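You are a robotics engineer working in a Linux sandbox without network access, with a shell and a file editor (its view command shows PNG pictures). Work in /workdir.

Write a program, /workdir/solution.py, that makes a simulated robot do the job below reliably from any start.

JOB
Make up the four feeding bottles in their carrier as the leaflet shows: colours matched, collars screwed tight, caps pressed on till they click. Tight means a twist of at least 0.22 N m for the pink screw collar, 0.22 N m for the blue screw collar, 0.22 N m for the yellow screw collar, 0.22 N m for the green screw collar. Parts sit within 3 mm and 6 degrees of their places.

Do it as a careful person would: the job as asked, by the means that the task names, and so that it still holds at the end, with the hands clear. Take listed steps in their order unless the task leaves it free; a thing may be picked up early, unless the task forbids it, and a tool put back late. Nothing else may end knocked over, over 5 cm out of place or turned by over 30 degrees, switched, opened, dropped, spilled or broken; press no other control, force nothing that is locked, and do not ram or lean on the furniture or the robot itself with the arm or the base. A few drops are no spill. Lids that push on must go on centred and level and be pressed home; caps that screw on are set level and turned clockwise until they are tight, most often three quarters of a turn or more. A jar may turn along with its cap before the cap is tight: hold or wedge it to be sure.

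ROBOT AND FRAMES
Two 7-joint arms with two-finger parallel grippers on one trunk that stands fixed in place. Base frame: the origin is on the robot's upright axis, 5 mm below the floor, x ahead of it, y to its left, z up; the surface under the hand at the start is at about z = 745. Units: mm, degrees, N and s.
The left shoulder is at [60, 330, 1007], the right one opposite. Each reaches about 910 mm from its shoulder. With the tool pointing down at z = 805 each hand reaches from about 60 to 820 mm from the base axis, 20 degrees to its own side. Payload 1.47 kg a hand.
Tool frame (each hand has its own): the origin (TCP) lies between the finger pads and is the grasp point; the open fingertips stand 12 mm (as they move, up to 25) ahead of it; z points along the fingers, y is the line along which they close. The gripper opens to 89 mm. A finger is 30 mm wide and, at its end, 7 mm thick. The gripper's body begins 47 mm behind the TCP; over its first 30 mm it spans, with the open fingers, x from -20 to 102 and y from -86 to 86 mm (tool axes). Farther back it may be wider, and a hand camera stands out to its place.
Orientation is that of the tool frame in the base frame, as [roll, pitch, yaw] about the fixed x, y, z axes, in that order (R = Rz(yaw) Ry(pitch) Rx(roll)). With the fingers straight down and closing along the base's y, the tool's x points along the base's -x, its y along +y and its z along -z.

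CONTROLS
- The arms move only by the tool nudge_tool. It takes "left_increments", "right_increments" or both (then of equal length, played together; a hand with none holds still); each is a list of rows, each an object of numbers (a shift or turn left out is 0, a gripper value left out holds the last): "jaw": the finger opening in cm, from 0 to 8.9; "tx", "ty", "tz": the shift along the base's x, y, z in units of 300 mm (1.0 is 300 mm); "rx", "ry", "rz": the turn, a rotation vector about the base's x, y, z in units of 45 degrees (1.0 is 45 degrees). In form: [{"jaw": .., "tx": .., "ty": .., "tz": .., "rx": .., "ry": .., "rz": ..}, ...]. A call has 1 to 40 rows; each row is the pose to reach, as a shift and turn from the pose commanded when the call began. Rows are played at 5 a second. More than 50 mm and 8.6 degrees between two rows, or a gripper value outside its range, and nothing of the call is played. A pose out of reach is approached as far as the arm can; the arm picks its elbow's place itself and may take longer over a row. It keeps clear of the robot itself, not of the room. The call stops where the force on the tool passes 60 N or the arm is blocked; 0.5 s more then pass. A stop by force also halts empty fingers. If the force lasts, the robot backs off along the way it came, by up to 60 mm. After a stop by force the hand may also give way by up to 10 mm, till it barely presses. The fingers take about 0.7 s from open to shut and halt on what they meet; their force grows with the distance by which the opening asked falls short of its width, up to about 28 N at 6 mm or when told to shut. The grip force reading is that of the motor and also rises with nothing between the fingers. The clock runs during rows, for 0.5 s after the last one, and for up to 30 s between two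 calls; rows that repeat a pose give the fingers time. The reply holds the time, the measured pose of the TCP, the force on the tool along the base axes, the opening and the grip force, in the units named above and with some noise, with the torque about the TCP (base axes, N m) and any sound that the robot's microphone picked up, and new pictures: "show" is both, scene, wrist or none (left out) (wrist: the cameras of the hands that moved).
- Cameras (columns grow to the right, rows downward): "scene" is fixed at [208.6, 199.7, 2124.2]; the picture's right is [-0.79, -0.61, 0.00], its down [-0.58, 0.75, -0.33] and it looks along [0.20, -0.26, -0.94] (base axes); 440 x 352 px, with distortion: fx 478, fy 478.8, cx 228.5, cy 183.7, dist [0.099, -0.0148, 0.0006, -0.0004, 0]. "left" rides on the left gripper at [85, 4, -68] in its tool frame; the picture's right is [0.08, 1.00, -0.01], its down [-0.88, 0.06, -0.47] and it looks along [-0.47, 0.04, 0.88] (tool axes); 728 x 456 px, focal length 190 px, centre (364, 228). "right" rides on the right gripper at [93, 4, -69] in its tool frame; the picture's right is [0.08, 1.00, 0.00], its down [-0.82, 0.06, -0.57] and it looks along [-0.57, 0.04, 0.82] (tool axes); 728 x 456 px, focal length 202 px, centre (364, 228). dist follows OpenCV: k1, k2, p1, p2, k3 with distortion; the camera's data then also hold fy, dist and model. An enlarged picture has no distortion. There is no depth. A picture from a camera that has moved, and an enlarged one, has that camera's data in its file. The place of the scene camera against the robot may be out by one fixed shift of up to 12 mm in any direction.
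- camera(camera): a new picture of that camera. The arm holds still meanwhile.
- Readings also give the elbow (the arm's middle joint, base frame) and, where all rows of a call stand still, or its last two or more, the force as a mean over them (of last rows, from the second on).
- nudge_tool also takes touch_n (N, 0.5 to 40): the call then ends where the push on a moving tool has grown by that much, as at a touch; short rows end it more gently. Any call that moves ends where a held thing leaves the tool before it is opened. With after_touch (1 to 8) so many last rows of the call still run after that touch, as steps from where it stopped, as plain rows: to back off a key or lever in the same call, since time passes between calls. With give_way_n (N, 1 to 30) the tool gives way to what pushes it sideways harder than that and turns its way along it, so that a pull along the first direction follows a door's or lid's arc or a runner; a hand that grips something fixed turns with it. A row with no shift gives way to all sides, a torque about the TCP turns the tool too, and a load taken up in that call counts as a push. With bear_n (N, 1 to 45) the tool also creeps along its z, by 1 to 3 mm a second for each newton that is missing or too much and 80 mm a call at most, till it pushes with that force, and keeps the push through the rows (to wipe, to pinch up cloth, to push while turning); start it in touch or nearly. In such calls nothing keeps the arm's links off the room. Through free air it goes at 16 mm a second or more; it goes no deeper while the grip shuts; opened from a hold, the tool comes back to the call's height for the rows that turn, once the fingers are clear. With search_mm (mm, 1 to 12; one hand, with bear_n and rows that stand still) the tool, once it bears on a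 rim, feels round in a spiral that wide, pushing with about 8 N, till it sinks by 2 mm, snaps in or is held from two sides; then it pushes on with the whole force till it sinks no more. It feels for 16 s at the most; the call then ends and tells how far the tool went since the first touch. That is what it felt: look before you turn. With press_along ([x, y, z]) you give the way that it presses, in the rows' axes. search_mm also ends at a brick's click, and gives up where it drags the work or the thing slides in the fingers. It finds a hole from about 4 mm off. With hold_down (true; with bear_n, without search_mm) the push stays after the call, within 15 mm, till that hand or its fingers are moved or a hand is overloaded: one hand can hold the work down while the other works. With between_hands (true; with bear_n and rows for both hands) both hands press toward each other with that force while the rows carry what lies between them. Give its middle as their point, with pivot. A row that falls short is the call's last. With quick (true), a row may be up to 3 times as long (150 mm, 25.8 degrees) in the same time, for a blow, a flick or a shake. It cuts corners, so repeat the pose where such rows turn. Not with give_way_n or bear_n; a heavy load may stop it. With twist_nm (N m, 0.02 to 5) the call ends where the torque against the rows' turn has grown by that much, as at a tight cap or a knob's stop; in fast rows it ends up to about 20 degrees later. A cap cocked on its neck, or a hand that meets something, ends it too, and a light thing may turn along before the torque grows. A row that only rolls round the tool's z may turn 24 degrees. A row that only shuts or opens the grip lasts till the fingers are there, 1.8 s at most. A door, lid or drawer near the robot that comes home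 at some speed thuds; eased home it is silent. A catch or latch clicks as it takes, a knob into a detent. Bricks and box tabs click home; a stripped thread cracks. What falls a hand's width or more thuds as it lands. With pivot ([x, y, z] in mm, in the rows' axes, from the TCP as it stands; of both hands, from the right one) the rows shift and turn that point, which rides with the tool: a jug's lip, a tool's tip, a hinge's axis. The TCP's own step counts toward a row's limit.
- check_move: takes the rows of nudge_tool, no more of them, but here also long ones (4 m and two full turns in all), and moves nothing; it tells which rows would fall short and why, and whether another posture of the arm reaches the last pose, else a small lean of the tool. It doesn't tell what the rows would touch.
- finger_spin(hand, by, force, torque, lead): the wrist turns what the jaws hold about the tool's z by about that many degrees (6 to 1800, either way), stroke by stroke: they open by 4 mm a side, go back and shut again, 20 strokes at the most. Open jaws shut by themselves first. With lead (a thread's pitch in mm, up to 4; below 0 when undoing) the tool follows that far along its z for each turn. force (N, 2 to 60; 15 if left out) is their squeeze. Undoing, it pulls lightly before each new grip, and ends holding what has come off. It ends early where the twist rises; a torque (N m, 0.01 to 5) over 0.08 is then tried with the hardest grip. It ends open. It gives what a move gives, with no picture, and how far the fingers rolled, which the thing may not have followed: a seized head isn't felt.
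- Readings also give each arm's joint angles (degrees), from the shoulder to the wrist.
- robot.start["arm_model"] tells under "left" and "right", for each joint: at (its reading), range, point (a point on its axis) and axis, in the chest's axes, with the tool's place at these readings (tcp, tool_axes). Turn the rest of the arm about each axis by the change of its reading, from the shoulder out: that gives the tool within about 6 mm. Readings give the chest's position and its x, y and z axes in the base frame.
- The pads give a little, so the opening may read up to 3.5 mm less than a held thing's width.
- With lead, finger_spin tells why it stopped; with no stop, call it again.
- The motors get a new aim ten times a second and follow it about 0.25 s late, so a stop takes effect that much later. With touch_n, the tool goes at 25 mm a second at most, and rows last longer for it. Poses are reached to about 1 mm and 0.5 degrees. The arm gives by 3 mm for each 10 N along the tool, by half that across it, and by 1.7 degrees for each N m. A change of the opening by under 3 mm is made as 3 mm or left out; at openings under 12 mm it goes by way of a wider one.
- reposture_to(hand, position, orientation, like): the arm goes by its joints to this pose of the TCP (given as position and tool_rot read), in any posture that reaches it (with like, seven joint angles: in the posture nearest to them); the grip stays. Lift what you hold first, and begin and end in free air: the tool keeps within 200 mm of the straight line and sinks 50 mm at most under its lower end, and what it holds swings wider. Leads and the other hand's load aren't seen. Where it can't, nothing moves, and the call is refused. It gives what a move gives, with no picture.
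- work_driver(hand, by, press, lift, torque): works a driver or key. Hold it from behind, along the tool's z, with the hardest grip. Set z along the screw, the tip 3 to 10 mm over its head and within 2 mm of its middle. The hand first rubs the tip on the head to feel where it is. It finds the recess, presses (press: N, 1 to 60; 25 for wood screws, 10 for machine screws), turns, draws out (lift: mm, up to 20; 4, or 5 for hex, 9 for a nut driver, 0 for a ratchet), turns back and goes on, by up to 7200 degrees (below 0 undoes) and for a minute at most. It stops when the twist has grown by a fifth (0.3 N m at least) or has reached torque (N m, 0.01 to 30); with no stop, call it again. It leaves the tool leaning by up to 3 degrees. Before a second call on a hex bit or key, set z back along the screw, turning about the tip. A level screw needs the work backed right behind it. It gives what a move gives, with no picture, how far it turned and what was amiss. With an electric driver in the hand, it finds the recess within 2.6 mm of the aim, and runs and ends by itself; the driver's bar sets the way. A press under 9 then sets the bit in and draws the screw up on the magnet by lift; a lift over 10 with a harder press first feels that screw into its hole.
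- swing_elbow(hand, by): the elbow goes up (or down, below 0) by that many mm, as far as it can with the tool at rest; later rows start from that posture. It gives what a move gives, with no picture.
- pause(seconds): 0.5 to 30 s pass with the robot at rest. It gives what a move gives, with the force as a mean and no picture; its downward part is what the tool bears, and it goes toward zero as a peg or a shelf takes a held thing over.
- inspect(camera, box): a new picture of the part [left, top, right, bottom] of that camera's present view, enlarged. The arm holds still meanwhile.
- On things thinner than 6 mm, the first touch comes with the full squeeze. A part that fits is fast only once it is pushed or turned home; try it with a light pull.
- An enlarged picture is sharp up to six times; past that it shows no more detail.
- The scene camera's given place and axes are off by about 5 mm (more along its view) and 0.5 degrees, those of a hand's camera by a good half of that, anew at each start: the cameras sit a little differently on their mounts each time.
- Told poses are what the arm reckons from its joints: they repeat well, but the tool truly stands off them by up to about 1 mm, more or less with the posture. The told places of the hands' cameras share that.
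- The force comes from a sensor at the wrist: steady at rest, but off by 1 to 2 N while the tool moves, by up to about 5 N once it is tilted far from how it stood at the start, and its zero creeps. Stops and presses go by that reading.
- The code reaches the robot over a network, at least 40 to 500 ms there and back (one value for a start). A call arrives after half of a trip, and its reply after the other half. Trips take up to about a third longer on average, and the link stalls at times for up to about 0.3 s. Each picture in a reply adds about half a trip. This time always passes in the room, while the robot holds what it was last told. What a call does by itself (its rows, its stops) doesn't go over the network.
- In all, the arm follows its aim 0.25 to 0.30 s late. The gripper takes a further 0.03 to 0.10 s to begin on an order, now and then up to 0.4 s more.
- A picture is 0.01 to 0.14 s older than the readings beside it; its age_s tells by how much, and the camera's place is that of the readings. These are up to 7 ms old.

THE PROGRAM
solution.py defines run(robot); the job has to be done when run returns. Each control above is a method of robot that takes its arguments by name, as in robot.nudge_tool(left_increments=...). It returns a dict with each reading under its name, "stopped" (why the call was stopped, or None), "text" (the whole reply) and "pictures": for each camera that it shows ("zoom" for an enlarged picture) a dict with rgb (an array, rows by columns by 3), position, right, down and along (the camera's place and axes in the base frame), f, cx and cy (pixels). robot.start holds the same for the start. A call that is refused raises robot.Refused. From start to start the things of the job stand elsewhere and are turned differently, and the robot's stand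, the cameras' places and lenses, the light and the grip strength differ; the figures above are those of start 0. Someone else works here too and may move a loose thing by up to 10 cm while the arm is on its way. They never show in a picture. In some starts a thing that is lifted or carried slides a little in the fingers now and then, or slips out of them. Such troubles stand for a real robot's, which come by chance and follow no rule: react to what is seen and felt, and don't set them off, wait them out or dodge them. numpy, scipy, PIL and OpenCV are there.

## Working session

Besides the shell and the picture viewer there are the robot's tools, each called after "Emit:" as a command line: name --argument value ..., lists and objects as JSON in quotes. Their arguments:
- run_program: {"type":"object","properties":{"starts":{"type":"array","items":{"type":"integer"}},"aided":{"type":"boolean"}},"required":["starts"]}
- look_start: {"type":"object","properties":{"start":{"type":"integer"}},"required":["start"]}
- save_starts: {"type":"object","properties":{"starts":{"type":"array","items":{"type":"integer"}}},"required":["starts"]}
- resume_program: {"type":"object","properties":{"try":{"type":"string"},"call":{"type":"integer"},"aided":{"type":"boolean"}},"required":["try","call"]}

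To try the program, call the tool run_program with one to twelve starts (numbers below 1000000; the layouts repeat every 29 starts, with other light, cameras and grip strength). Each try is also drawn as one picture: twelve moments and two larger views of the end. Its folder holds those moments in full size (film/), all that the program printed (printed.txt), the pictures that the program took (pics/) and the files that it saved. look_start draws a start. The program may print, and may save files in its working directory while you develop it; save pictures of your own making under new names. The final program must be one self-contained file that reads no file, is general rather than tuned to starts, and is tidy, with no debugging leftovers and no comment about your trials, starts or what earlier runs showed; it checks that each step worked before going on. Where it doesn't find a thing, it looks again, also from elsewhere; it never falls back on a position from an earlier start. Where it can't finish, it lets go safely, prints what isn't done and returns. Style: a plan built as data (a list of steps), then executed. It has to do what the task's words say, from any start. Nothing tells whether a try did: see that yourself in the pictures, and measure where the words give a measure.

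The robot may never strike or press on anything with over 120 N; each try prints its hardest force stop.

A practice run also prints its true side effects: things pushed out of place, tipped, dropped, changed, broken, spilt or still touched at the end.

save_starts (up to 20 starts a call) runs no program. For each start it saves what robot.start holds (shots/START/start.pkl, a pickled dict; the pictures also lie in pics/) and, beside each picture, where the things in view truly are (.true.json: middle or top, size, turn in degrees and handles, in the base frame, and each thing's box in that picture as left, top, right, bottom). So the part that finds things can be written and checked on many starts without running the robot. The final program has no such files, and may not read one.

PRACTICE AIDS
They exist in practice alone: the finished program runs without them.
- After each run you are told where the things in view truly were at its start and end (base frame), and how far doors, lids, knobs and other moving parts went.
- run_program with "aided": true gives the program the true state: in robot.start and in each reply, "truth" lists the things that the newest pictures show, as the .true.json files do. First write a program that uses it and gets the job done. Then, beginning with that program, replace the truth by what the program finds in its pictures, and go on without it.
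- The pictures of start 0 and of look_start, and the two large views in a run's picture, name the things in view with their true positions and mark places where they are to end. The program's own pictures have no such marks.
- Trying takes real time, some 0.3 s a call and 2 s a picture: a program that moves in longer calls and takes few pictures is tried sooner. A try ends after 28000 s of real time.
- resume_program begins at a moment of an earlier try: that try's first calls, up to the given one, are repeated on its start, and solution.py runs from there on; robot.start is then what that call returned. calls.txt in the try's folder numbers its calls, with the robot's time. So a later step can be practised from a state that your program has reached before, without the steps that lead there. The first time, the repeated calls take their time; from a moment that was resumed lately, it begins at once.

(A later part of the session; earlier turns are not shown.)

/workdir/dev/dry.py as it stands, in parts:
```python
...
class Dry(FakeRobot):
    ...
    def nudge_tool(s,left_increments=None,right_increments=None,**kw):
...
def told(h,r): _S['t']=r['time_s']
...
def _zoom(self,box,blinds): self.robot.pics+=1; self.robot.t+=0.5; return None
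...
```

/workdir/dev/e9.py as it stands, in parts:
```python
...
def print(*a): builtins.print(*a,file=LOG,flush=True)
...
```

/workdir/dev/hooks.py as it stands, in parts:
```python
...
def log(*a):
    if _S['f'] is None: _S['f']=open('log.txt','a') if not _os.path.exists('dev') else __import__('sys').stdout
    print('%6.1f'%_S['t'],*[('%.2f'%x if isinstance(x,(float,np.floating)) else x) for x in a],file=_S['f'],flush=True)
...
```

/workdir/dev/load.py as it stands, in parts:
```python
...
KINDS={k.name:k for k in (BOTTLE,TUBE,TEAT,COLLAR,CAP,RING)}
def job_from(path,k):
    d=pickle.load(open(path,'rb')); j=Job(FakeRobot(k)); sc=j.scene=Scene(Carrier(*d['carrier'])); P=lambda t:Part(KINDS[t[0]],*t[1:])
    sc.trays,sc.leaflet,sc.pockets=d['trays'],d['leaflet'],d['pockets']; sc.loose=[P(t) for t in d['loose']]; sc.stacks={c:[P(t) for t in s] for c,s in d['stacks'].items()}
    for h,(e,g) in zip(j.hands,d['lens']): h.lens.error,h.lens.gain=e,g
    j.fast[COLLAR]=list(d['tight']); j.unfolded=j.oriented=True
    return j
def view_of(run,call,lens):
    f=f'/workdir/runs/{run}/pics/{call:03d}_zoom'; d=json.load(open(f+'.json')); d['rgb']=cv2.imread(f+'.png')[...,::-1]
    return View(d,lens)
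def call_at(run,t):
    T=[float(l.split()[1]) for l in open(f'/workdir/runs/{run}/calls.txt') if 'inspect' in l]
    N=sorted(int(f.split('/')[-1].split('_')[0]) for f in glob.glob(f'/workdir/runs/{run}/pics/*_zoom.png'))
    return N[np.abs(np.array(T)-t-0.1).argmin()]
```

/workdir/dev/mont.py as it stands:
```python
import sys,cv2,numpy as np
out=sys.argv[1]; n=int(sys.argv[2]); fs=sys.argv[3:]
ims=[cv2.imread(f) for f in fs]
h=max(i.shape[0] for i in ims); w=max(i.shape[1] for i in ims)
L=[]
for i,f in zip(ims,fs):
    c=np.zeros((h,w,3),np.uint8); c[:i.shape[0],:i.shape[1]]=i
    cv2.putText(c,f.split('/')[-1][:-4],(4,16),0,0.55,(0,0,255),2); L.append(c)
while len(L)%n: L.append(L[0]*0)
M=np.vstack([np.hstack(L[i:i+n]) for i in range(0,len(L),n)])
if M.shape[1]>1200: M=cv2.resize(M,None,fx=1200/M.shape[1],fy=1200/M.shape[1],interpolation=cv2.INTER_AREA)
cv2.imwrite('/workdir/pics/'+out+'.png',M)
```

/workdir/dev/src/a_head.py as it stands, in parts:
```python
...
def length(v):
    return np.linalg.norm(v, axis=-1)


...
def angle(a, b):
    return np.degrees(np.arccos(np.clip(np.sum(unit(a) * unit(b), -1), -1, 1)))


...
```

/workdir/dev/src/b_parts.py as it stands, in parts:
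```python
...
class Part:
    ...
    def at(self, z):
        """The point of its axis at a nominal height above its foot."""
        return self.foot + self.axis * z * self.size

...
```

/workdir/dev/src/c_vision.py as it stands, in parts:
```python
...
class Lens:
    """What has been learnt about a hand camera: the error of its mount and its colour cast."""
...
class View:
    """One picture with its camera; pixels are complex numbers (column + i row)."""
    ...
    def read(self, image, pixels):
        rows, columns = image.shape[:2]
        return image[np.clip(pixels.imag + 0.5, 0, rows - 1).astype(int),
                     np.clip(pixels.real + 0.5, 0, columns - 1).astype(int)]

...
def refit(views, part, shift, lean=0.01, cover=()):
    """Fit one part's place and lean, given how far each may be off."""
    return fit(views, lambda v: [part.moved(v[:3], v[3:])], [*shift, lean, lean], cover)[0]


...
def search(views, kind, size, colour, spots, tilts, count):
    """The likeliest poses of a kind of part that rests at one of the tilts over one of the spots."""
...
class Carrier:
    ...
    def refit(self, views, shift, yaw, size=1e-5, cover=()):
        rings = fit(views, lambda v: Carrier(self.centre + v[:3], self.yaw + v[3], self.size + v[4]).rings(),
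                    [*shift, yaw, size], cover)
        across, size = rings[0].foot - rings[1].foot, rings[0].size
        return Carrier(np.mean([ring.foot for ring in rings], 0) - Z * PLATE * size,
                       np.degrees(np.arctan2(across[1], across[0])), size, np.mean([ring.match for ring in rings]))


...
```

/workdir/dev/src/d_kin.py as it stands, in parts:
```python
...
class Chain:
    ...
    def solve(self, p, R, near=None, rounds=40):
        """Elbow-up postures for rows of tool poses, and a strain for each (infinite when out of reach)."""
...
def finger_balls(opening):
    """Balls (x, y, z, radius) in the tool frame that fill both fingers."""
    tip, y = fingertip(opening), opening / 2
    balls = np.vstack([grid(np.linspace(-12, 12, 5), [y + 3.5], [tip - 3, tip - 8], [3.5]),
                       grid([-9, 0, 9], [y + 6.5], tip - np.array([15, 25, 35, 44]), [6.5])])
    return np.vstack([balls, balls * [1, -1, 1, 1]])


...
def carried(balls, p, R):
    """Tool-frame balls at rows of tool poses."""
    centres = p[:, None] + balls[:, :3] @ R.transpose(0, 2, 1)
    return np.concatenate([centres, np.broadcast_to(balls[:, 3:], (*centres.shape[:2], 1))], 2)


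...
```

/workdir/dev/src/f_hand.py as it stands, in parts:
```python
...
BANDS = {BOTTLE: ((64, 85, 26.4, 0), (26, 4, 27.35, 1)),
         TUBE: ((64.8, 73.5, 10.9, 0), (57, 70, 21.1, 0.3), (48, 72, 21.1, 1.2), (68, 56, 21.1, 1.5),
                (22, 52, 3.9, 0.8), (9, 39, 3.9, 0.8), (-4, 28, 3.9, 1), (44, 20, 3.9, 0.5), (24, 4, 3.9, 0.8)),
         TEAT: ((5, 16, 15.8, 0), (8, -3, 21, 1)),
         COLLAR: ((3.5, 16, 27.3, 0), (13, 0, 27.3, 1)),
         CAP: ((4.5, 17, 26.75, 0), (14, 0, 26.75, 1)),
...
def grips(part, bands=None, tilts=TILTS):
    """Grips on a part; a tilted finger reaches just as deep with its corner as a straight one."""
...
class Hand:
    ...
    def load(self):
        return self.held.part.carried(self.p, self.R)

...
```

View /workdir/pics/a.png

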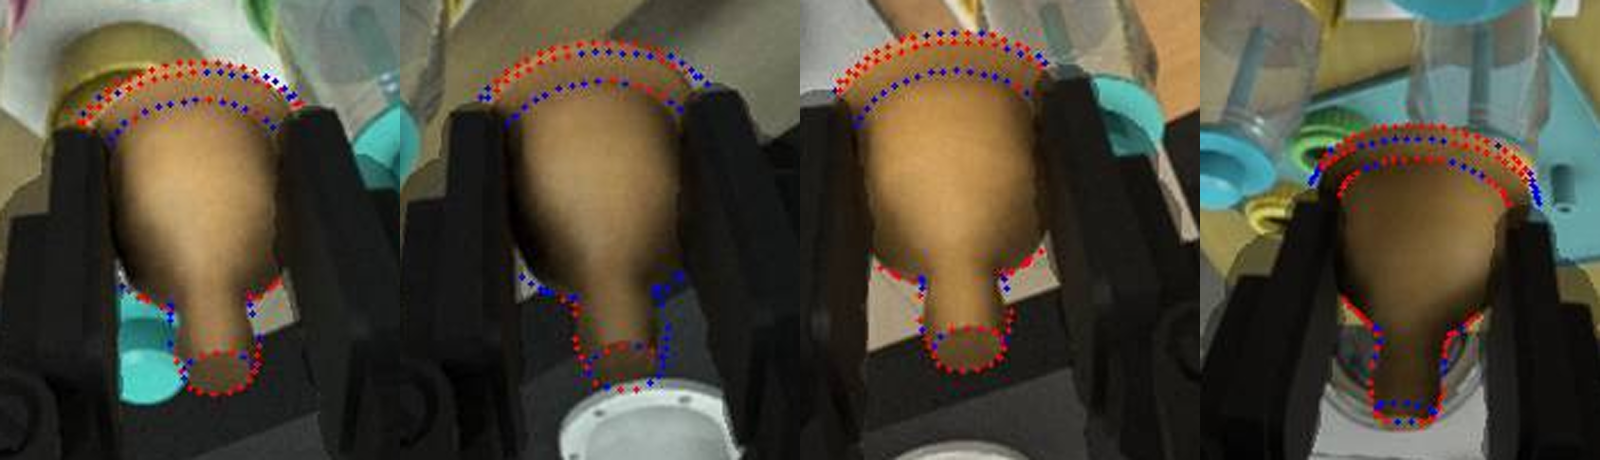

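```bash
cd /workdir && cat dev/src/d_kin.py; cat > /tmp/sq.py <<'E'
exec(open('/workdir/dev/load.py').read())
import re
def sq(view,c,R,f):
    W=R@np.diag(f)@R.T; v=copy(view); v.told=(c+np.linalg.solve(W,view.eye-c),W.T@view.axes); v.lens=Lens(); return v
name=sys.argv[1]
for run in sys.argv[2:]:
    L=open(f'runs/{run}/log.txt').read().split('\n'); j=job_from(f'runs/{run}/s05.pkl',0); n=0
    for i,l in enumerate(L):
        if f'grasp {name}' in l and 'load' in L[i+1] and n<4:
            n+=1
            t=float(L[i+1].split()[0]); side=[x for x in L[:i] if 'choice' in x][-1]; side='left' if 'left' in side else 'right'; h=j.hands[side=='right']
            d=json.load(open(f'runs/{run}/pics/000_{side}.json')); A=np.diag([-1,1,-1])@np.array([d[k] for k in('right','down','along')]).T
            v=view_of(run,call_at(run,t),h.lens); R=v.told[1]@A.T; w,o=float(l.split()[4]),float(l.split()[6])
            foot=np.array(re.search(r'\[(.*?)\]',L[i+2]).group(1).split(),float)-R@np.array(re.search(r'\[(.*?)\]',L[i+1]).group(1).split(),float)
            p=Part(KINDS[name],foot,Z,j.scene.size); tilt=angle(R[:,2],-Z); g=min(grips(p,BANDS[p.kind][:1]),key=lambda g:length(R@g.part.axis-Z)); tcp=foot-R@g.part.foot
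            dd=json.load(open(f'runs/{run}/pics/{call_at(run,t):03d}_zoom.json')); dd['rgb']=v.rgb; v=View(dd,h.lens,carried(finger_balls(o),tcp[None],R[None])[0])
            res=[]
            for f in product((1,1.03,1.06,1.09,1.12),(1,.96,.92,.88,.84),(1,1.03,1.06,1.09)):
                s=refit([sq(v,p.at(10),R,f)],p,(1.5,1.5,1.5),1.5); res.append((s.match,f,(s.foot-foot)@R,s.tilt))
            b=sorted(res,key=lambda r:-r[0])[:4]
            print(run,t,'%.2f'%(o/w),'tilt %.0f round %.2f best %.2f'%(tilt,res[0][0],b[0][0]),np.mean([x[1] for x in b],0),b[0][2],'%.1f'%b[0][3],flush=True)
E
export OMP_NUM_THREADS=1; (timeout 500 python3 /tmp/sq.py teat 020_start34 020_start52 020_start35 > /tmp/a.txt 2>&1 & timeout 500 python3 /tmp/sq.py cap 020_start57 020_start52 020_start35 > /tmp/b.txt 2>&1; wait); cat /tmp/a.txt /tmp/b.txt
```

```text
# ---------------------------------------------------------------- the robot's own shape

class Chain:
    """Batched forward and inverse kinematics of one arm, from the robot's own arm model."""

    EASY = np.radians([0, 15, 0, 100, 0, 70, 0])

    def __init__(self, start, side):
        model = start["arm_model"][side]
        chest, axes = np.array(start["chest position"]), np.array(start["chest axes"]).T
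        self.zero = np.radians(model["at"])
        self.points = np.array(model["point"]) @ axes.T + chest
        self.axes = unit(np.array(model["axis"]) @ axes.T)
        self.tcp = axes @ model["tcp"] + chest
        self.tool = Rot.from_matrix(axes @ np.array(model["tool_axes"]).T).as_matrix()
        self.low, self.high = np.radians(np.array(model["range"]) + [12, -12]).T
        self.low[[3, 5]] = np.radians([45, -40])

    def forward(self, q):
        """TCP, tool axes, joint points and joint axes for rows of joint angles."""
        R, t = np.tile(np.eye(3), (len(q), 1, 1)), np.zeros((len(q), 3))
        points, axes = [], []
        for j in range(7):
            points.append(R @ self.points[j] + t)
            axes.append(R @ self.axes[j])
            R = R @ Rot.from_rotvec(np.outer(q[:, j] - self.zero[j], self.axes[j])).as_matrix()
            t = points[-1] - R @ self.points[j]
        return R @ self.tcp + t, R @ self.tool, np.stack(points, 1), np.stack(axes, 1)

    def solve(self, p, R, near=None, rounds=40):
        """Elbow-up postures for rows of tool poses, and a strain for each (infinite when out of reach)."""
        wrist = p - 250 * R[:, :, 2] - self.points[0]
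        q = np.tile(self.EASY, (len(p), 1))
        q[:, 0] = np.arctan2(wrist[:, 1], wrist[:, 0]) * np.sign(self.axes[0, 2])
        q = q if near is None else np.array(near)
        for i in range(rounds):
            at, tool, points, axes = self.forward(q)
            spin = Rot.from_matrix(R @ tool.transpose(0, 2, 1)).as_rotvec()
            error = np.hstack([(p - at) / 300, spin if i > 4 else np.cross(tool[:, :, 2], R[:, :, 2])])
            J = np.concatenate([np.cross(axes, at[:, None] - points) / 300, axes], 2)
            J = J * np.where((q <= self.low) | (q >= self.high), [0.3] * 6 + [1], 1.0)[..., None]
            ease = (self.EASY - q) * [0, 0, 0.3, 0, 0.03, 0.03, 0.02] * (i < rounds - 10)
            gram = J.transpose(0, 2, 1) @ J + 0.003 * np.eye(6)
            step = (J @ np.linalg.solve(gram, (error - np.einsum("nji,nj->ni", J, ease))[..., None]))[..., 0] + ease
            q += step / np.maximum(1, np.abs(step[:, :6]).max(1, keepdims=True) / 0.4)
            q[:, :6] = np.clip(q[:, :6], self.low[:6], self.high[:6])
            q[:, 6] = (q[:, 6] + np.pi) % (2 * np.pi) - np.pi
        reached = (length(error) < 0.01) & (np.abs(q[:, 6]) < self.high[6])
        return q, np.where(reached, (q - self.EASY) ** 2 @ [0.05, 0, 0.5, 0.3, 0.25, 0.15, 0.15], np.inf)

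    def swing(self, p, R, near):
        """Tool poses as the joints go evenly from one pose to another, or from and to the nearest in reach."""
        return self.forward(np.linspace(*self.solve(p, R, near, 20)[0], 25))[:2]


def fingertip(opening):
    """How far the fingertips stand ahead of the TCP."""
    return float(np.interp(opening, [22, 44, 56, 70, 89], [24.8, 23.3, 21.4, 18.2, 12.0]))


def finger_balls(opening):
    """Balls (x, y, z, radius) in the tool frame that fill both fingers."""
    tip, y = fingertip(opening), opening / 2
    balls = np.vstack([grid(np.linspace(-12, 12, 5), [y + 3.5], [tip - 3, tip - 8], [3.5]),
                       grid([-9, 0, 9], [y + 6.5], tip - np.array([15, 25, 35, 44]), [6.5])])
    return np.vstack([balls, balls * [1, -1, 1, 1]])


def palm_balls(opening, camera):
    """Balls in the tool frame that fill the finger links, the gripper's body, its camera and the wrist."""
    knuckle = (opening / 2 + 12, fingertip(opening) - 48)
    bend = (np.interp(opening, [0, 20, 56, 89], [45, 54, 69, 80]), np.interp(opening, [20, 56, 89], [-46, -54, -65]))
    links = np.array([(0, y, z, 9) for y, z in along_line([knuckle, bend, (50, -80)], 13)])
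    body = [grid([-15, 2, 19], [-40, -20, 0, 20, 40], [-56], [10.5]), grid([2], [-24, 0, 24], [-77], [30]),
            grid([0], [-15, 15], [-108, -135], [38]), grid([0], [0], [-170, -205, -245], [44]),
            grid([-44], [-9, 9], [-92, -109], [15]), [(*(camera + [7, 0, -13]), 21)],
            [(*(camera / 2 + [22, 0, -66]), 13)]]
    return np.vstack([links, links * [1, -1, 1, 1], *body])


def arm_balls(chain, q):
    """Balls in the base frame along the forearm and around the wrist, for rows of joint angles."""
    _, _, points, axes = chain.forward(q)
    elbow, wrist = points[:, 3], points[:, 5]
    centres = [wrist + (elbow - wrist) * k for k in (0.17, 0.35, 0.55, 0.78, 1)]
    centres += [wrist + axes[:, 5] * k for k in (-35, 35)]
    return np.concatenate([np.stack(centres, 1), np.full((len(q), len(centres), 1), 58.0)], 2)


def carried(balls, p, R):
    """Tool-frame balls at rows of tool poses."""
    centres = p[:, None] + balls[:, :3] @ R.transpose(0, 2, 1)
    return np.concatenate([centres, np.broadcast_to(balls[:, 3:], (*centres.shape[:2], 1))], 2)


def gap_between(balls, others):
    """Least gap between each row of balls and one other set of balls."""
    a, b = balls[..., :3], others[:, :3]
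    apart = np.sqrt(np.maximum((a ** 2).sum(-1)[..., None] + (b ** 2).sum(-1) - 2 * a @ b.T, 0))
    return (apart - balls[..., 3:] - others[:, 3]).min((-1, -2))

020_start34 546.3 0.85 tilt 0 round 0.35 best 0.50 [1.02 0.88 1.  ] [0.31 0.1  0.81] 0.3
020_start34 579.6 0.89 tilt 0 round 0.34 best 0.51 [1.02 0.89 1.  ] [0.13 1.03 0.64] 0.3
020_start34 699.4 0.89 tilt 0 round 0.31 best 0.53 [1.   0.85 1.02] [0.97 0.31 1.87] 0.3
020_start34 736.0 0.89 tilt 0 round 0.31 best 0.48 [1.02 0.89 1.  ] [0.52 0.88 0.98] 0.4
020_start52 501.6 0.88 tilt 12 round 0.44 best 0.60 [1.02 0.9  1.  ] [-0.31 -0.16 -0.06] 0.3
020_start52 530.0 0.90 tilt 22 round 0.41 best 0.68 [1.03 0.92 1.02] [-0.64 -0.25  0.56] 0.2
020_start52 572.1 0.88 tilt 12 round 0.43 best 0.61 [1.01 0.88 1.  ] [ 0.39 -0.28  0.98] 0.3
020_start52 601.7 0.88 tilt 12 round 0.53 best 0.69 [1.02 0.9  1.  ] [-0.05 -0.88  0.6 ] 0.1
020_start35 486.2 0.94 tilt 0 round 0.49 best 0.55 [1.02 0.94 1.  ] [-0.68  0.05  0.63] 0.3
020_start35 514.8 0.92 tilt 0 round 0.49 best 0.56 [1.02 0.94 1.  ] [-0.86 -0.13 -0.09] 0.3
020_start35 545.3 0.91 tilt 0 round 0.59 best 0.68 [1.02 0.95 1.  ] [-1.58 -0.03  0.15] 0.4
020_start35 575.9 0.92 tilt 0 round 0.54 best 0.61 [1.03 0.93 1.  ] [-0.49  0.99 -0.27] 0.3
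020_start57 1458.8 0.97 tilt 12 round 0.69 best 0.76 [1.02 0.97 1.01] [ 0.09 -0.35 -0.01] 0.0
020_start57 1521.4 0.97 tilt 12 round 0.67 best 0.84 [1.02 0.96 1.01] [-0.11  0.35  0.15] 0.5
020_start57 1586.7 0.97 tilt 0 round 0.68 best 0.88 [1.02 0.97 1.02] [ 0.41 -1.    0.21] 0.9
020_start57 1651.3 0.97 tilt 0 round 0.80 best 0.88 [1.03 0.99 1.01] [-0.07  0.03 -0.06] 0.3
020_start52 1276.2 0.98 tilt 12 round 0.68 best 0.79 [1.02 0.97 1.01] [ 0.03 -0.72  0.08] 0.3
020_start52 1319.1 0.98 tilt 12 round 0.62 best 0.83 [1.02 0.96 1.01] [ 0.08 -0.81  0.57] 0.2
020_start52 1363.1 0.96 tilt 12 round 0.72 best 0.84 [1.01 0.97 1.02] [ 0.76 -0.    0.6 ] 0.3
020_start52 1403.4 0.98 tilt 12 round 0.68 best 0.78 [1.02 0.98 1.01] [ 0.2  -0.23  0.88] 0.2
020_start35 1236.3 0.99 tilt 0 round 0.71 best 0.72 [1.02 1.   1.01] [-0.99 -0.17  1.24] 0.6
020_start35 1278.0 0.99 tilt 0 round 0.65 best 0.66 [1.01 0.99 1.01] [-0.71  0.09  2.87] 0.5
020_start35 1320.2 0.99 tilt 0 round 0.81 best 0.83 [1.02 1.   1.01] [-0.81 -0.34  0.4 ] 0.3
020_start35 1359.8 0.99 tilt 0 round 0.82 best 0.83 [1.02 1.   1.01] [-0.65  0.29  0.78] 0.1
```

```bash
cd /workdir && grep -n "TROUBLE\|STEP\| twist [a-z]\|thud\|left the" runs/020_start32/log.txt | cut -c1-180 | sed -n '14,70p'; grep -n -m1 -B6 "TROUBLE" runs/020_start32/log.txt | cut -c1-220
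```

```text
150: 481.6 STEP 13 put on the teats 0 cpu 111
163: 510.0 STEP 14 put on the teats 0 cpu 113
178: 540.5 STEP 15 screw on the collars 0 cpu 115
189: 571.5 STEP 16 screw on the collars 0 cpu 117
190: 571.5 twist green 2.77 left [-0.2 -1.  -0.1] [612.6 123.7 821.6] [  -9.8   58.9    7.9   83.2   71.6   92.1 -141.6] turner tilt 12.00 9
193: 584.8 TROUBLE screw on the collars the hand met something beside the green bottle
208: 647.1 STEP 17 screw on the collars 1 cpu 134
209: 647.1 twist green 2.77 left [-0.2 -1.  -0.1] [612.7 124.5 821.6] [  -9.9   58.9    8.    83.1   71.5   92.2 -141.6] turner tilt 12.00 9
212: 668.1 TROUBLE screw on the collars the hand met something beside the green bottle
227: 732.1 STEP 18 screw on the collars 2 cpu 150
238: 775.5 STEP 19 screw on the collars 0 cpu 152
239: 775.5 twist yellow 2.02 left [ 0.5  0.9 -0.1] [575.6  21.2 821.6] [ 59.4  70.8  -8.6  60.9 -63.9 102.5 133.3] turner tilt 0.00 12
263: 894.8 STEP 20 screw on the collars 0 cpu 154
275: 922.2 STEP 21 screw on the collars 0 cpu 156
276: 922.2 twist blue 1.92 right [ 0.9 -0.5 -0.1] [518.4 148.8 821.6] [ 73.   69.   -8.5  64.6 -75.2  89.8 133. ] turner tilt 0.00 12
300:1040.2 STEP 22 screw on the collars 0 cpu 158
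312:1074.2 STEP 23 screw on the collars 0 cpu 161
313:1074.2 twist pink 2.07 right [ 0.9 -0.5 -0.1] [489.4  64.5 821.6] [ 73.1  53.3  -7.2  93.6 -77.8  87.6 146.3] turner tilt 0.00 12
337:1194.9 STEP 24 screw on the collars 0 cpu 163
338:1194.9 twist green 2.78 left [-0.2 -1.  -0.1] [612.5 123.6 821.6] [  -9.8   58.9    7.9   83.2   71.6   92.1 -141.7] turner tilt 12.00 9
339:1200.5    told right ['heard: thud, thud']
342:1214.3 TROUBLE screw on the collars the hand met something beside the green bottle
353:1278.8 STEP 25 screw on the collars 1 cpu 174
354:1278.8 twist green 2.77 left [-0.2 -1.  -0.1] [612.6 123.8 821.6] [  -9.8   58.9    7.9   83.2   71.6   92.1 -141.6] turner tilt 12.00 9
357:1293.6 TROUBLE screw on the collars the hand met something beside the green bottle
369:1363.1 STEP 26 screw on the collars 2 cpu 184
370:1363.1 twist green 2.77 left [-0.2 -1.  -0.1] [612.3 123.3 821.6] [  -9.8   58.8    7.9   83.3   71.6   92.1 -141.7] turner tilt 12.00 9
373:1378.3 TROUBLE screw on the collars the hand met something beside the green bottle
385:1444.5 STEP 27 screw on the collars 3 cpu 194
386:1444.5 twist green 2.77 left [-0.2 -1.  -0.1] [613.  123.7 821.6] [  -9.8   59.     8.    83.    71.6   92.1 -141.6] turner tilt 12.00 9
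389:1459.2 TROUBLE screw on the collars the hand met something beside the green bottle
403:1522.8 STEP 28 screw on the collars 4 cpu 206
404:1522.8 twist green 2.76 left [-0.2 -1.  -0.1] [612.7 123.4 821.6] [  -9.8   58.9    7.9   83.2   71.6   92.1 -141.6] turner tilt 12.00 9
407:1538.1 TROUBLE screw on the collars the hand met something beside the green bottle
419:1604.1 STEP 29 screw on the collars 5 cpu 218
420:1604.1 twist green 2.77 left [-0.2 -1.  -0.1] [612.6 123.8 821.6] [  -9.8   58.9    7.9   83.2   71.6   92.1 -141.6] turner tilt 12.00 9
423:1620.0 TROUBLE screw on the collars the hand met something beside the green bottle
187- 571.5 top collar green [ 1.4 -0.2 -0.1] tilt 0.1
188- 571.5 shows collar green [612.2 113.3 851.6] tilt 0.1 match 0.59 colour 0.74
189- 571.5 STEP 16 screw on the collars 0 cpu 117
190- 571.5 twist green 2.77 left [-0.2 -1.  -0.1] [612.6 123.7 821.6] [  -9.8   58.9    7.9   83.2   71.6   92.1 -141.6] turner tilt 12.00 9
191- 584.8    told left ['the left forearm leant on something, up to 21 N', 'stopped in row 10 (left hand): the arm was blocked (forearm on something outside); the commanded pose is now the measured one']
192- 584.8    short left [612.6 123.7 821.6] [612.8 122.9 830.9] 0.33
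193: 584.8 TROUBLE screw on the collars the hand met something beside the green bottle
```

```bash
cd /workdir && sed -n '313,342p' runs/020_start32/log.txt | cut -c1-220; awk '$2>1180 && $2<1216' runs/020_start32/calls.txt | cut -c1-250; ls runs/020_start32 runs/020_start32/film | head -30; ls runs/020_start32/k11*
```

```text
1074.2 twist pink 2.07 right [ 0.9 -0.5 -0.1] [489.4  64.5 821.6] [ 73.1  53.3  -7.2  93.6 -77.8  87.6 146.3] turner tilt 0.00 12
1097.7 shows collar pink [498.6  57.8 852.1] tilt 0.1 match 0.63 colour 0.67
1115.8    stroke 110 twist 0.03 -0.01 [-1.2 -0.2 -0.1] 52.8
1132.4    stroke 220 twist 0.05 0.02 [-1.1 -0.3  0. ] 52.5
1149.3    stroke 329 twist 0.02 0.10 [0.2 2.2 3.1] 52.5
1164.5    short left [498.6  57.8 872.5] [499.2  58.7 873.4] 12.11
1165.3    snug 429 twist 0.10 -0.02 [-1.   2.5  2.2]
1166.5    short left [498.6  57.8 872.5] [498.8  58.4 873.4] 6.40
1167.3    snug 435 twist 0.21 0.11 [-0.4  1.7  2.5]
1168.2    snug 437 twist 0.24 0.11 [-0.6  0.6  2.6]
1169.0    snug 439 twist 0.28 0.11 [0.3 1.5 2.8]
1169.0    stroke 439 twist 0.28 0.11 [0.3 1.5 2.8] 52.8
1176.3    snug 441 twist 0.29 0.29 [-0.9 -1.2 -0.1]
1177.1    snug 443 twist 0.28 0.31 [-0.1 -1.6 -0.2]
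1177.9    snug 445 twist 0.33 0.38 [-0.6 -1.  -0.2]
1178.8    snug 447 twist 0.36 0.39 [-0.6 -1.1  0.2]
1179.6    snug 449 twist 0.38 0.38 [-0.6 -1.   0.4]
1180.4    snug 451 twist 0.39 0.41 [-1.  -0.9  0.3]
1181.2    snug 453 twist 0.36 0.39 [-1.  -0.7  0.3]
1182.1    snug 455 twist 0.62 0.63 [-0.4 -1.8  0.3]
1182.1    stroke 455 twist 0.62 0.63 [-0.4 -1.8  0.3] 53.2
1188.5 top collar pink [2.2 6.9 2.7] tilt 3.7
1188.5 shows collar pink [500.3  65.5 849.6] tilt 3.7 match 0.46 colour 0.54
1188.5 screwed pink twist 0.62
1194.9 STEP 24 screw on the collars 0 cpu 163
1194.9 twist green 2.78 left [-0.2 -1.  -0.1] [612.5 123.6 821.6] [  -9.8   58.9    7.9   83.2   71.6   92.1 -141.7] turner tilt 12.00 9
1200.5    told right ['heard: thud, thud']
1214.3    told left ['the left forearm leant on something, up to 19 N', 'stopped in row 9 (left hand): the arm was blocked; the commanded pose is now the measured one']
1214.3    short left [612.5 123.6 821.6] [612.1 122.7 837.3] 0.13
1214.3 TROUBLE screw on the collars the hand met something beside the green bottle
491 1180.4 s nudge_tool
492 1181.2 s nudge_tool
493 1182.1 s nudge_tool
494 1183.1 s nudge_tool
495 1184.8 s nudge_tool
496 1185.8 s nudge_tool
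497 1188.5 s nudge_tool
498 1188.6 s inspect
499 1192.9 s nudge_tool
500 1194.9 s nudge_tool
501 1200.5 s nudge_tool
502 1204.6 s nudge_tool
503 1208.2 s nudge_tool
504 1209.0 s nudge_tool
505 1214.3 s nudge_tool
runs/020_start32:
calls.txt
film
film.png
k0170_bottle.jpg
k0183_bottle.jpg
k0183_ring.jpg
k0192_bottle.jpg
k0201_bottle.jpg
k0212_bottle.jpg
k0212_ring.jpg
k0225_bottle.jpg
k0229_bottle.jpg
k0241_bottle.jpg
k0241_ring.jpg
k0253_bottle.jpg
k0263_bottle.jpg
k0276_bottle.jpg
k0276_ring.jpg
k0288_bottle.jpg
k0304_tube.jpg
k0316_bottle.jpg
k0316_tube.jpg
k0327_tube.jpg
k0340_tube.jpg
k0351_bottle.jpg
k0351_tube.jpg
k0361_tube.jpg
k0368_tube.jpg
k0377_bottle.jpg
runs/020_start32/k1188_collar.jpg
```

View /workdir/runs/020_start32/film.png

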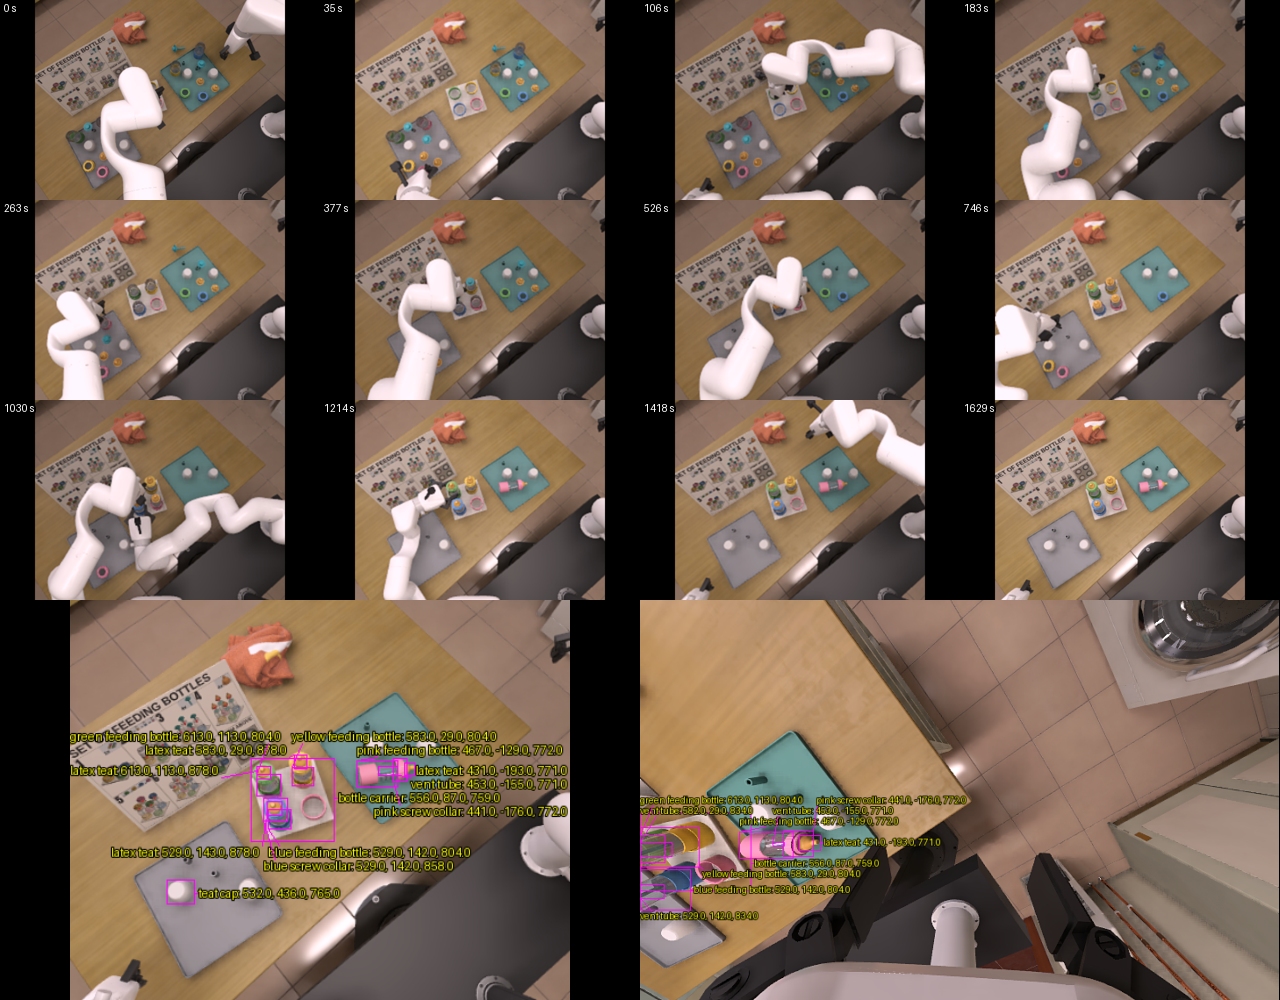

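```bash
cd /workdir && python3 dev/mont.py a 2 runs/020_start32/k1097_collar.jpg runs/020_start32/k1188_collar.jpg; grep -h -B2 "screwed" runs/0{19,20}_*/log.txt | grep " top "; cat > /tmp/p.py <<'E'
def run(robot):
    print({k:v for k,v in robot.start.items() if k.startswith(('left','right','time'))})
    r=robot.pause(seconds=1); print(r['text'])
    robot.inspect(camera='right',box=[164,130,564,456])
    robot.inspect(camera='left',box=[164,60,564,386])
E
cp /tmp/p.py solution.py
```

```text
 703.6 top collar pink [ 0.5 -0.6 -0.2] tilt 0.3
 856.5 top collar blue [ 1.2 -0.3  0.7] tilt 0.0
1008.6 top collar yellow [ 0.4 -1.   0.4] tilt 0.1
1163.3 top collar green [ 0.   0.3 -0.2] tilt 0.2
 759.5 top collar yellow [-0.5 -0.2 -0. ] tilt 0.1
 932.0 top collar green [-0.6  0.4 -0.1] tilt 0.2
1095.3 top collar pink [ 1.6 -0.4  0.1] tilt 0.2
1268.8 top collar blue [ 0.3 -1.2 -0.2] tilt 0.1
1116.3 top collar pink [-2.   0.9  0.3] tilt 0.1
1261.2 top collar blue [-0.5  0.   0.2] tilt 0.1
1406.7 top collar yellow [ 0.5 -0.8  0.1] tilt 0.2
1562.3 top collar green [ 0.5 -0.1  0. ] tilt 0.1
 887.7 top collar yellow [1.7 0.1 0.1] tilt 0.2
1034.0 top collar blue [ 0.4 -1.3  0.4] tilt 0.2
1188.5 top collar pink [2.2 6.9 2.7] tilt 3.7
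 688.1 top collar pink [0.2 0.  0.6] tilt 0.1
 836.6 top collar green [0.8 0.4 0.4] tilt 0.2
 994.1 top collar yellow [0.2 0.4 1. ] tilt 0.3
1421.8 top collar blue [-0.3 -0.2 -0. ] tilt 0.1
1558.1 top collar blue [-0.2 -0.3  0.3] tilt 0.1
1725.1 top collar pink [0.  0.9 0.1] tilt 0.1
 741.0 top collar blue [ 0.3 -0.7 -0.4] tilt 0.2
 896.2 top collar pink [0.8 0.2 0.3] tilt 0.0
1055.6 top collar green [1.2 0.6 0.2] tilt 0.1
1207.4 top collar yellow [ 0.6 -1.7 -0.2] tilt 0.1
 775.5 top collar green [0.2 1.1 0.7] tilt 0.1
 941.6 top collar blue [ 0.2 -2.7 -0.4] tilt 0.1
1095.1 top collar yellow [-0.3  1.7  0.4] tilt 0.3
1247.6 top collar pink [ 0.3 -1.5  0.3] tilt 0.2
 885.3 top collar green [-2.6  1.6  0.1] tilt 0.1
1072.7 top collar yellow [1.  0.5 0.1] tilt 0.2
1250.3 top collar blue [ 0.2 -1.2  0.2] tilt 0.1
1426.5 top collar pink [ 0.6 -1.2  0.1] tilt 0.1
```

View /workdir/pics/a.png

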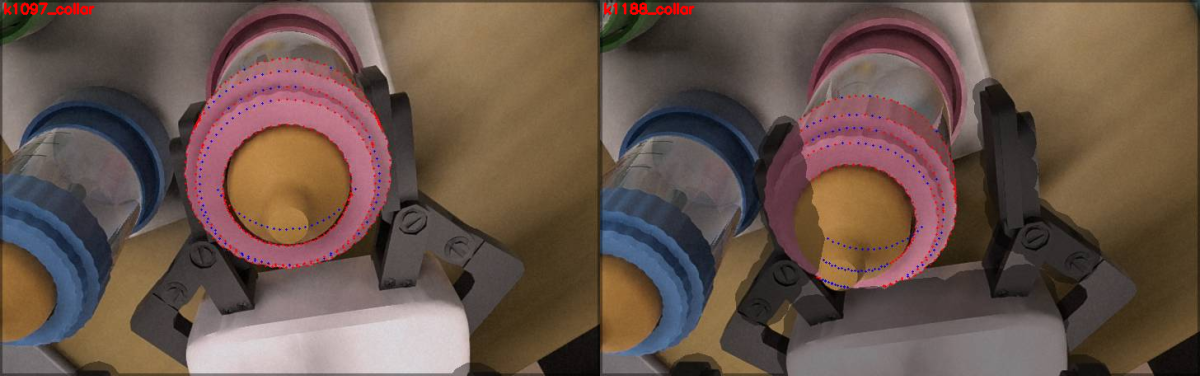

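```bash
cd /workdir; for r in 020_start32 020_start33 020_start35 020_start52 020_start57 019_start29 019_start37; do echo $r; awk '/snug/{printf "%s:%s/%s ",$3,$5,$6} /stroke/{printf "| "} /screwed/{print ""}' runs/$r/log.txt | sed 's/0\././g' | cut -c1-330; done
cat > solution.py <<'E'
import numpy as np
from scipy.spatial.transform import Rotation as Rot
def run(robot):
    def show(n,r): print(n,*[np.round(r['right_'+k],2) for k in('position','force','torque','opening','grip_force')],r['stopped'],[l for l in r['text'].split('\n') if not l.startswith(('left_','right_','chest','time'))])
    r=robot.pause(seconds=1); show('start',r)
    R=Rot.from_euler('xyz',r['right_tool_rot'],degrees=True).as_matrix()
    robot.inspect(camera='right',box=[164,130,564,456])
    back=-R[:,2]*[1,1,0]
    for i in range(5):
        d=back*4/300
        show('back',robot.nudge_tool(right_increments=[dict(tx=d[0]*k,ty=d[1]*k) for k in(0.5,1,1,1)]))
        robot.inspect(camera='right',box=[164,130,564,456])
E
```

```text
020_start32
| | | 428:.12/.08 435:.23/.19 437:.24/.21 439:.27/.24 | 441:.28/.26 443:.32/.30 445:.37/.35 447:.36/.32 449:.39/.35 451:.38/.31 453:.39/.37 455:.89/.84 | 
| | | 430:.12/.14 432:.18/.19 434:.21/.28 436:.22/.27 438:.25/.28 | 440:.26/.28 442:.30/.33 444:.32/.33 446:.35/.36 448:.36/.39 450:.36/.41 452:.35/.39 454:.79/.82 | 
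| | | 429:.10/-.02 435:.21/.11 437:.24/.11 439:.28/.11 | 441:.29/.29 443:.28/.31 445:.33/.38 447:.36/.39 449:.38/.38 451:.39/.41 453:.36/.39 455:.62/.63 | 
020_start33
| | | | | 600:.13/.16 602:.16/.20 604:.15/.21 606:.17/.21 608:.19/.21 610:.21/.22 612:.21/.20 614:.20/.24 616:.46/.48 618:.60/.61 | 
| | | | | 601:.12/.11 603:.14/.12 605:.14/.12 607:.15/.14 609:.18/.20 611:.18/.19 613:.19/.17 615:.18/.21 617:.49/.51 619:.55/.59 | 
| | | | | 601:.11/.08 619:.18/.13 621:.39/.34 623:.37/.34 625:.49/.46 627:.64/.62 | 
| | | | | | 602:.13/.25 604:.15/.29 606:.17/.27 608:.18/.28 610:.19/.28 612:.19/.34 614:.15/.29 616:.24/.31 618:.33/.45 620:.21/.30 622:.18/.25 624:.43/.51 626:.50/.62 628:.45/.52 630:.33/.45 632:.41/.50 634:.60/.72 | 
020_start35
| | | | 446:.12/.15 448:.15/.18 450:.17/.19 452:-.03/-.06 454:.20/.25 456:.17/.18 458:.24/.25 460:.28/.29 462:.13/.18 464:.20/.18 466:.23/.20 468:.90/.97 | 
| | | | 445:.15/.13 447:.18/.15 449:.20/.17 451:.21/.19 453:.23/.20 455:.26/.21 457:.28/.25 459:.30/.28 461:.33/.28 463:.33/.32 465:.32/.27 467:.81/.83 | 
| | | | | | 444:.02/.03 452:.20/.26 454:.22/.21 456:.26/.26 458:.28/.28 460:.31/.28 462:.33/.33 464:.33/.32 466:.30/.28 468:.69/.63 | 
| | | | | | 447:.14/.09 462:.25/.24 464:.28/.25 466:.28/.25 468:.55/.48 470:1.00/.96 | 
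020_start52
| | | | | | 473:.12/.20 475:.14/.20 477:.20/.21 479:.16/.23 481:.22/.26 483:.23/.28 485:.23/.30 487:.20/.31 489:.13/.17 | 491:.69/.72 | 
| | | | | | | | | 473:.18/.19 475:.21/.17 477:.23/.20 479:.25/.21 481:.19/.17 483:.29/.25 485:.26/.31 487:.49/.49 489:.41/.40 491:.42/.39 493:.69/.63 | 
| | | | | 467:.11/.11 469:.13/.10 471:.14/.17 473:.16/.13 475:.17/.20 477:.18/.19 479:.20/.24 481:.22/.25 483:.22/.19 485:.23/.23 487:.21/.19 489:.57/.54 | 
| | | | 467:.13/.14 469:.15/.17 471:.17/.20 473:.19/.26 475:.21/.22 477:.23/.24 479:.25/.28 481:.28/.30 483:.28/.28 485:.29/.31 487:.28/.33 489:.54/.58 | 
020_start57
| | | | | | | | 615:.15/.10 632:.58/.58 | 
| | | | | | | 611:.12/.11 613:.14/.11 615:.13/.09 629:.39/.38 631:.39/.37 633:.64/.63 | 
| | | | | 612:.12/.11 614:.13/.10 629:.65/.65 | 
| | | | | 612:.14/.11 614:.14/.12 616:.16/.12 618:.17/.15 620:.19/.18 622:.19/.16 624:.20/.17 626:.20/.18 628:.19/.17 630:.88/.87 | 
019_start29
| | | | 437:.13/.12 439:.15/.15 441:.16/.17 443:-.01/-.01 446:.23/.23 448:.23/.23 450:.26/.28 452:.23/.27 454:.27/.28 456:.27/.28 458:.44/.46 460:.66/.69 | 
| | | | | 436:.18/.07 450:.31/.21 452:.32/.22 454:.34/.24 456:.59/.50 458:.57/.47 460:.50/.41 462:.43/.35 464:.25/.13 466:.22/.11 468:.52/.37 470:.73/.63 | 
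| | | | | 434:.13/.09 448:.27/.26 450:.29/.32 452:.29/.29 454:.01/.03 456:.29/.34 458:.85/.85 | 
| | | 433:.13/.15 435:.14/.13 437:.17/.18 439:.20/.23 | 441:.20/.22 443:.23/.20 445:.25/.25 447:.29/.27 449:.32/.29 451:.34/.33 453:.34/.35 455:.33/.35 457:.47/.47 459:.46/.49 461:.43/.46 463:.36/.36 465:.21/.23 467:.20/.20 469:.54/.57 | 
019_start37
| | | | | | | | 613:.13/.14 615:.12/.13 617:.16/.18 619:.16/.16 621:.21/.18 623:.18/.19 625:.26/.23 627:.22/.21 629:.22/.23 | 631:.22/.28 633:.37/.43 635:1.16/1.20 | 
| | | | | | | | 614:.13/.16 616:.13/.20 618:.12/.18 620:.19/.24 622:.20/.23 624:.20/.24 626:.21/.24 628:.25/.25 630:.25/.27 | 632:.26/.21 634:.79/.75 | 
| | | | | | 613:.14/.12 615:.16/.15 617:.18/.15 619:.22/.19 621:.20/.18 623:.22/.21 625:.23/.23 627:.24/.23 629:.23/.23 631:.56/.56 | 
| | | | | | | | 612:.15/.17 614:.16/.21 616:.16/.21 618:.20/.23 620:.20/.23 622:.23/.29 624:.22/.27 626:.25/.28 628:.28/.32 630:.26/.29 | 632:.26/.24 634:.63/.60 | 
```

Emit:
resume_program --try "020_start32" --call 498

```text
start 32: the program ran to its end; ended at 1198 s after 12 calls; force stops 0; side effects: the hand isn't clear of fb bottle blue; picture: runs/021_start32/film.png
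truly, at the start (base frame, mm): bottle carrier middle [555.0, 88.0, 759.0], turned 70.0 degrees; pink feeding bottle middle [572.0, 320.0, 799.0], turned -135.0 degrees; vent tube middle [599.0, 386.0, 782.0], turned 156.0 degrees; latex teat middle [453.0, 414.0, 764.0], turned 112.0 degrees; blue feeding bottle middle [582.0, -287.0, 799.0], turned 28.0 degrees; vent tube middle [496.0, 350.0, 782.0], turned 23.0 degrees; latex teat middle [388.0, 378.0, 764.0], turned -91.0 degrees; yellow feeding bottle middle [582.0, -126.0, 799.0], turned -135.0 degrees; vent tube middle [676.0, -227.0, 755.0], turned 166.0 degrees; latex teat middle [458.0, -197.0, 764.0], turned 18.0 degrees; green feeding bottle middle [600.0, 460.0, 799.0], turned -51.0 degrees; vent tube middle [516.0, -243.0, 782.0], turned 57.0 degrees; latex teat middle [381.0, -233.0, 764.0], turned 98.0 degrees; pink screw collar middle [395.0, 454.0, 757.0], turned -146.0 degrees; teat cap middle [533.0, 435.0, 765.0], turned 161.0 degrees; blue screw collar middle [385.0, -150.0, 757.0], turned -23.0 degrees
truly, at the end (base frame, mm): bottle carrier middle [556.0, 87.0, 759.0], turned 71.0 degrees; pink feeding bottle middle [499.0, 60.0, 804.0], turned 154.0 degrees; vent tube middle [582.0, 29.0, 834.0], turned 115.0 degrees; latex teat middle [583.0, 29.0, 878.0], turned 79.0 degrees; blue feeding bottle middle [529.0, 142.0, 804.0], turned 67.0 degrees; vent tube middle [529.0, 142.0, 834.0], turned 3.0 degrees; latex teat middle [499.0, 60.0, 878.0], turned -122.0 degrees; yellow feeding bottle middle [583.0, 29.0, 804.0], turned -115.0 degrees; vent tube middle [613.0, 113.0, 834.0], turned 173.0 degrees; latex teat middle [613.0, 113.0, 878.0], turned 45.0 degrees; green feeding bottle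 middle [613.0, 113.0, 804.0], turned -71.0 degrees; vent tube middle [499.0, 59.0, 834.0], turned 88.0 degrees; latex teat middle [529.0, 143.0, 878.0], turned 87.0 degrees; pink screw collar middle [499.0, 60.0, 858.0], turned 82.0 degrees; teat cap middle [533.0, 435.0, 765.0], turned 161.0 degrees; blue screw collar middle [529.0, 142.0, 858.0], turned -134.0 degrees
start [489.4  63.4 821.2] [-0.3 -1.3  0.8] [0.09 0.14 0.16] 63.5 0.1 None ['stops so far: 2']
back [486.3  66.1 821.5] [-0.2 -0.9  1.8] [0.13 0.14 0.13] 64.0 0.1 None ["right joints allow a turn about the tool's z of: [30.0, -320.0]", 'stops so far: 2']
back [482.2  67.8 821. ] [-0.1 -1.1  1.9] [0.14 0.16 0.17] 64.0 0.1 None ["right joints allow a turn about the tool's z of: [30.0, -320.0]", 'stops so far: 2']
back [479.3  69.8 821.1] [-0.3 -0.9  1.8] [0.13 0.14 0.14] 64.0 0.1 None ["right joints allow a turn about the tool's z of: [30.0, -320.0]", 'stops so far: 2']
back [475.6  71.8 821.2] [-0.4 -1.2  1.8] [0.13 0.15 0.18] 64.0 0.0 None ["right joints allow a turn about the tool's z of: [30.0, -320.0]", 'stops so far: 2']
back [472.7  73.6 821.5] [-0.1 -1.   1.9] [0.14 0.15 0.15] 64.0 0.1 None ["right joints allow a turn about the tool's z of: [30.0, -320.0]", 'stops so far: 2']
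```

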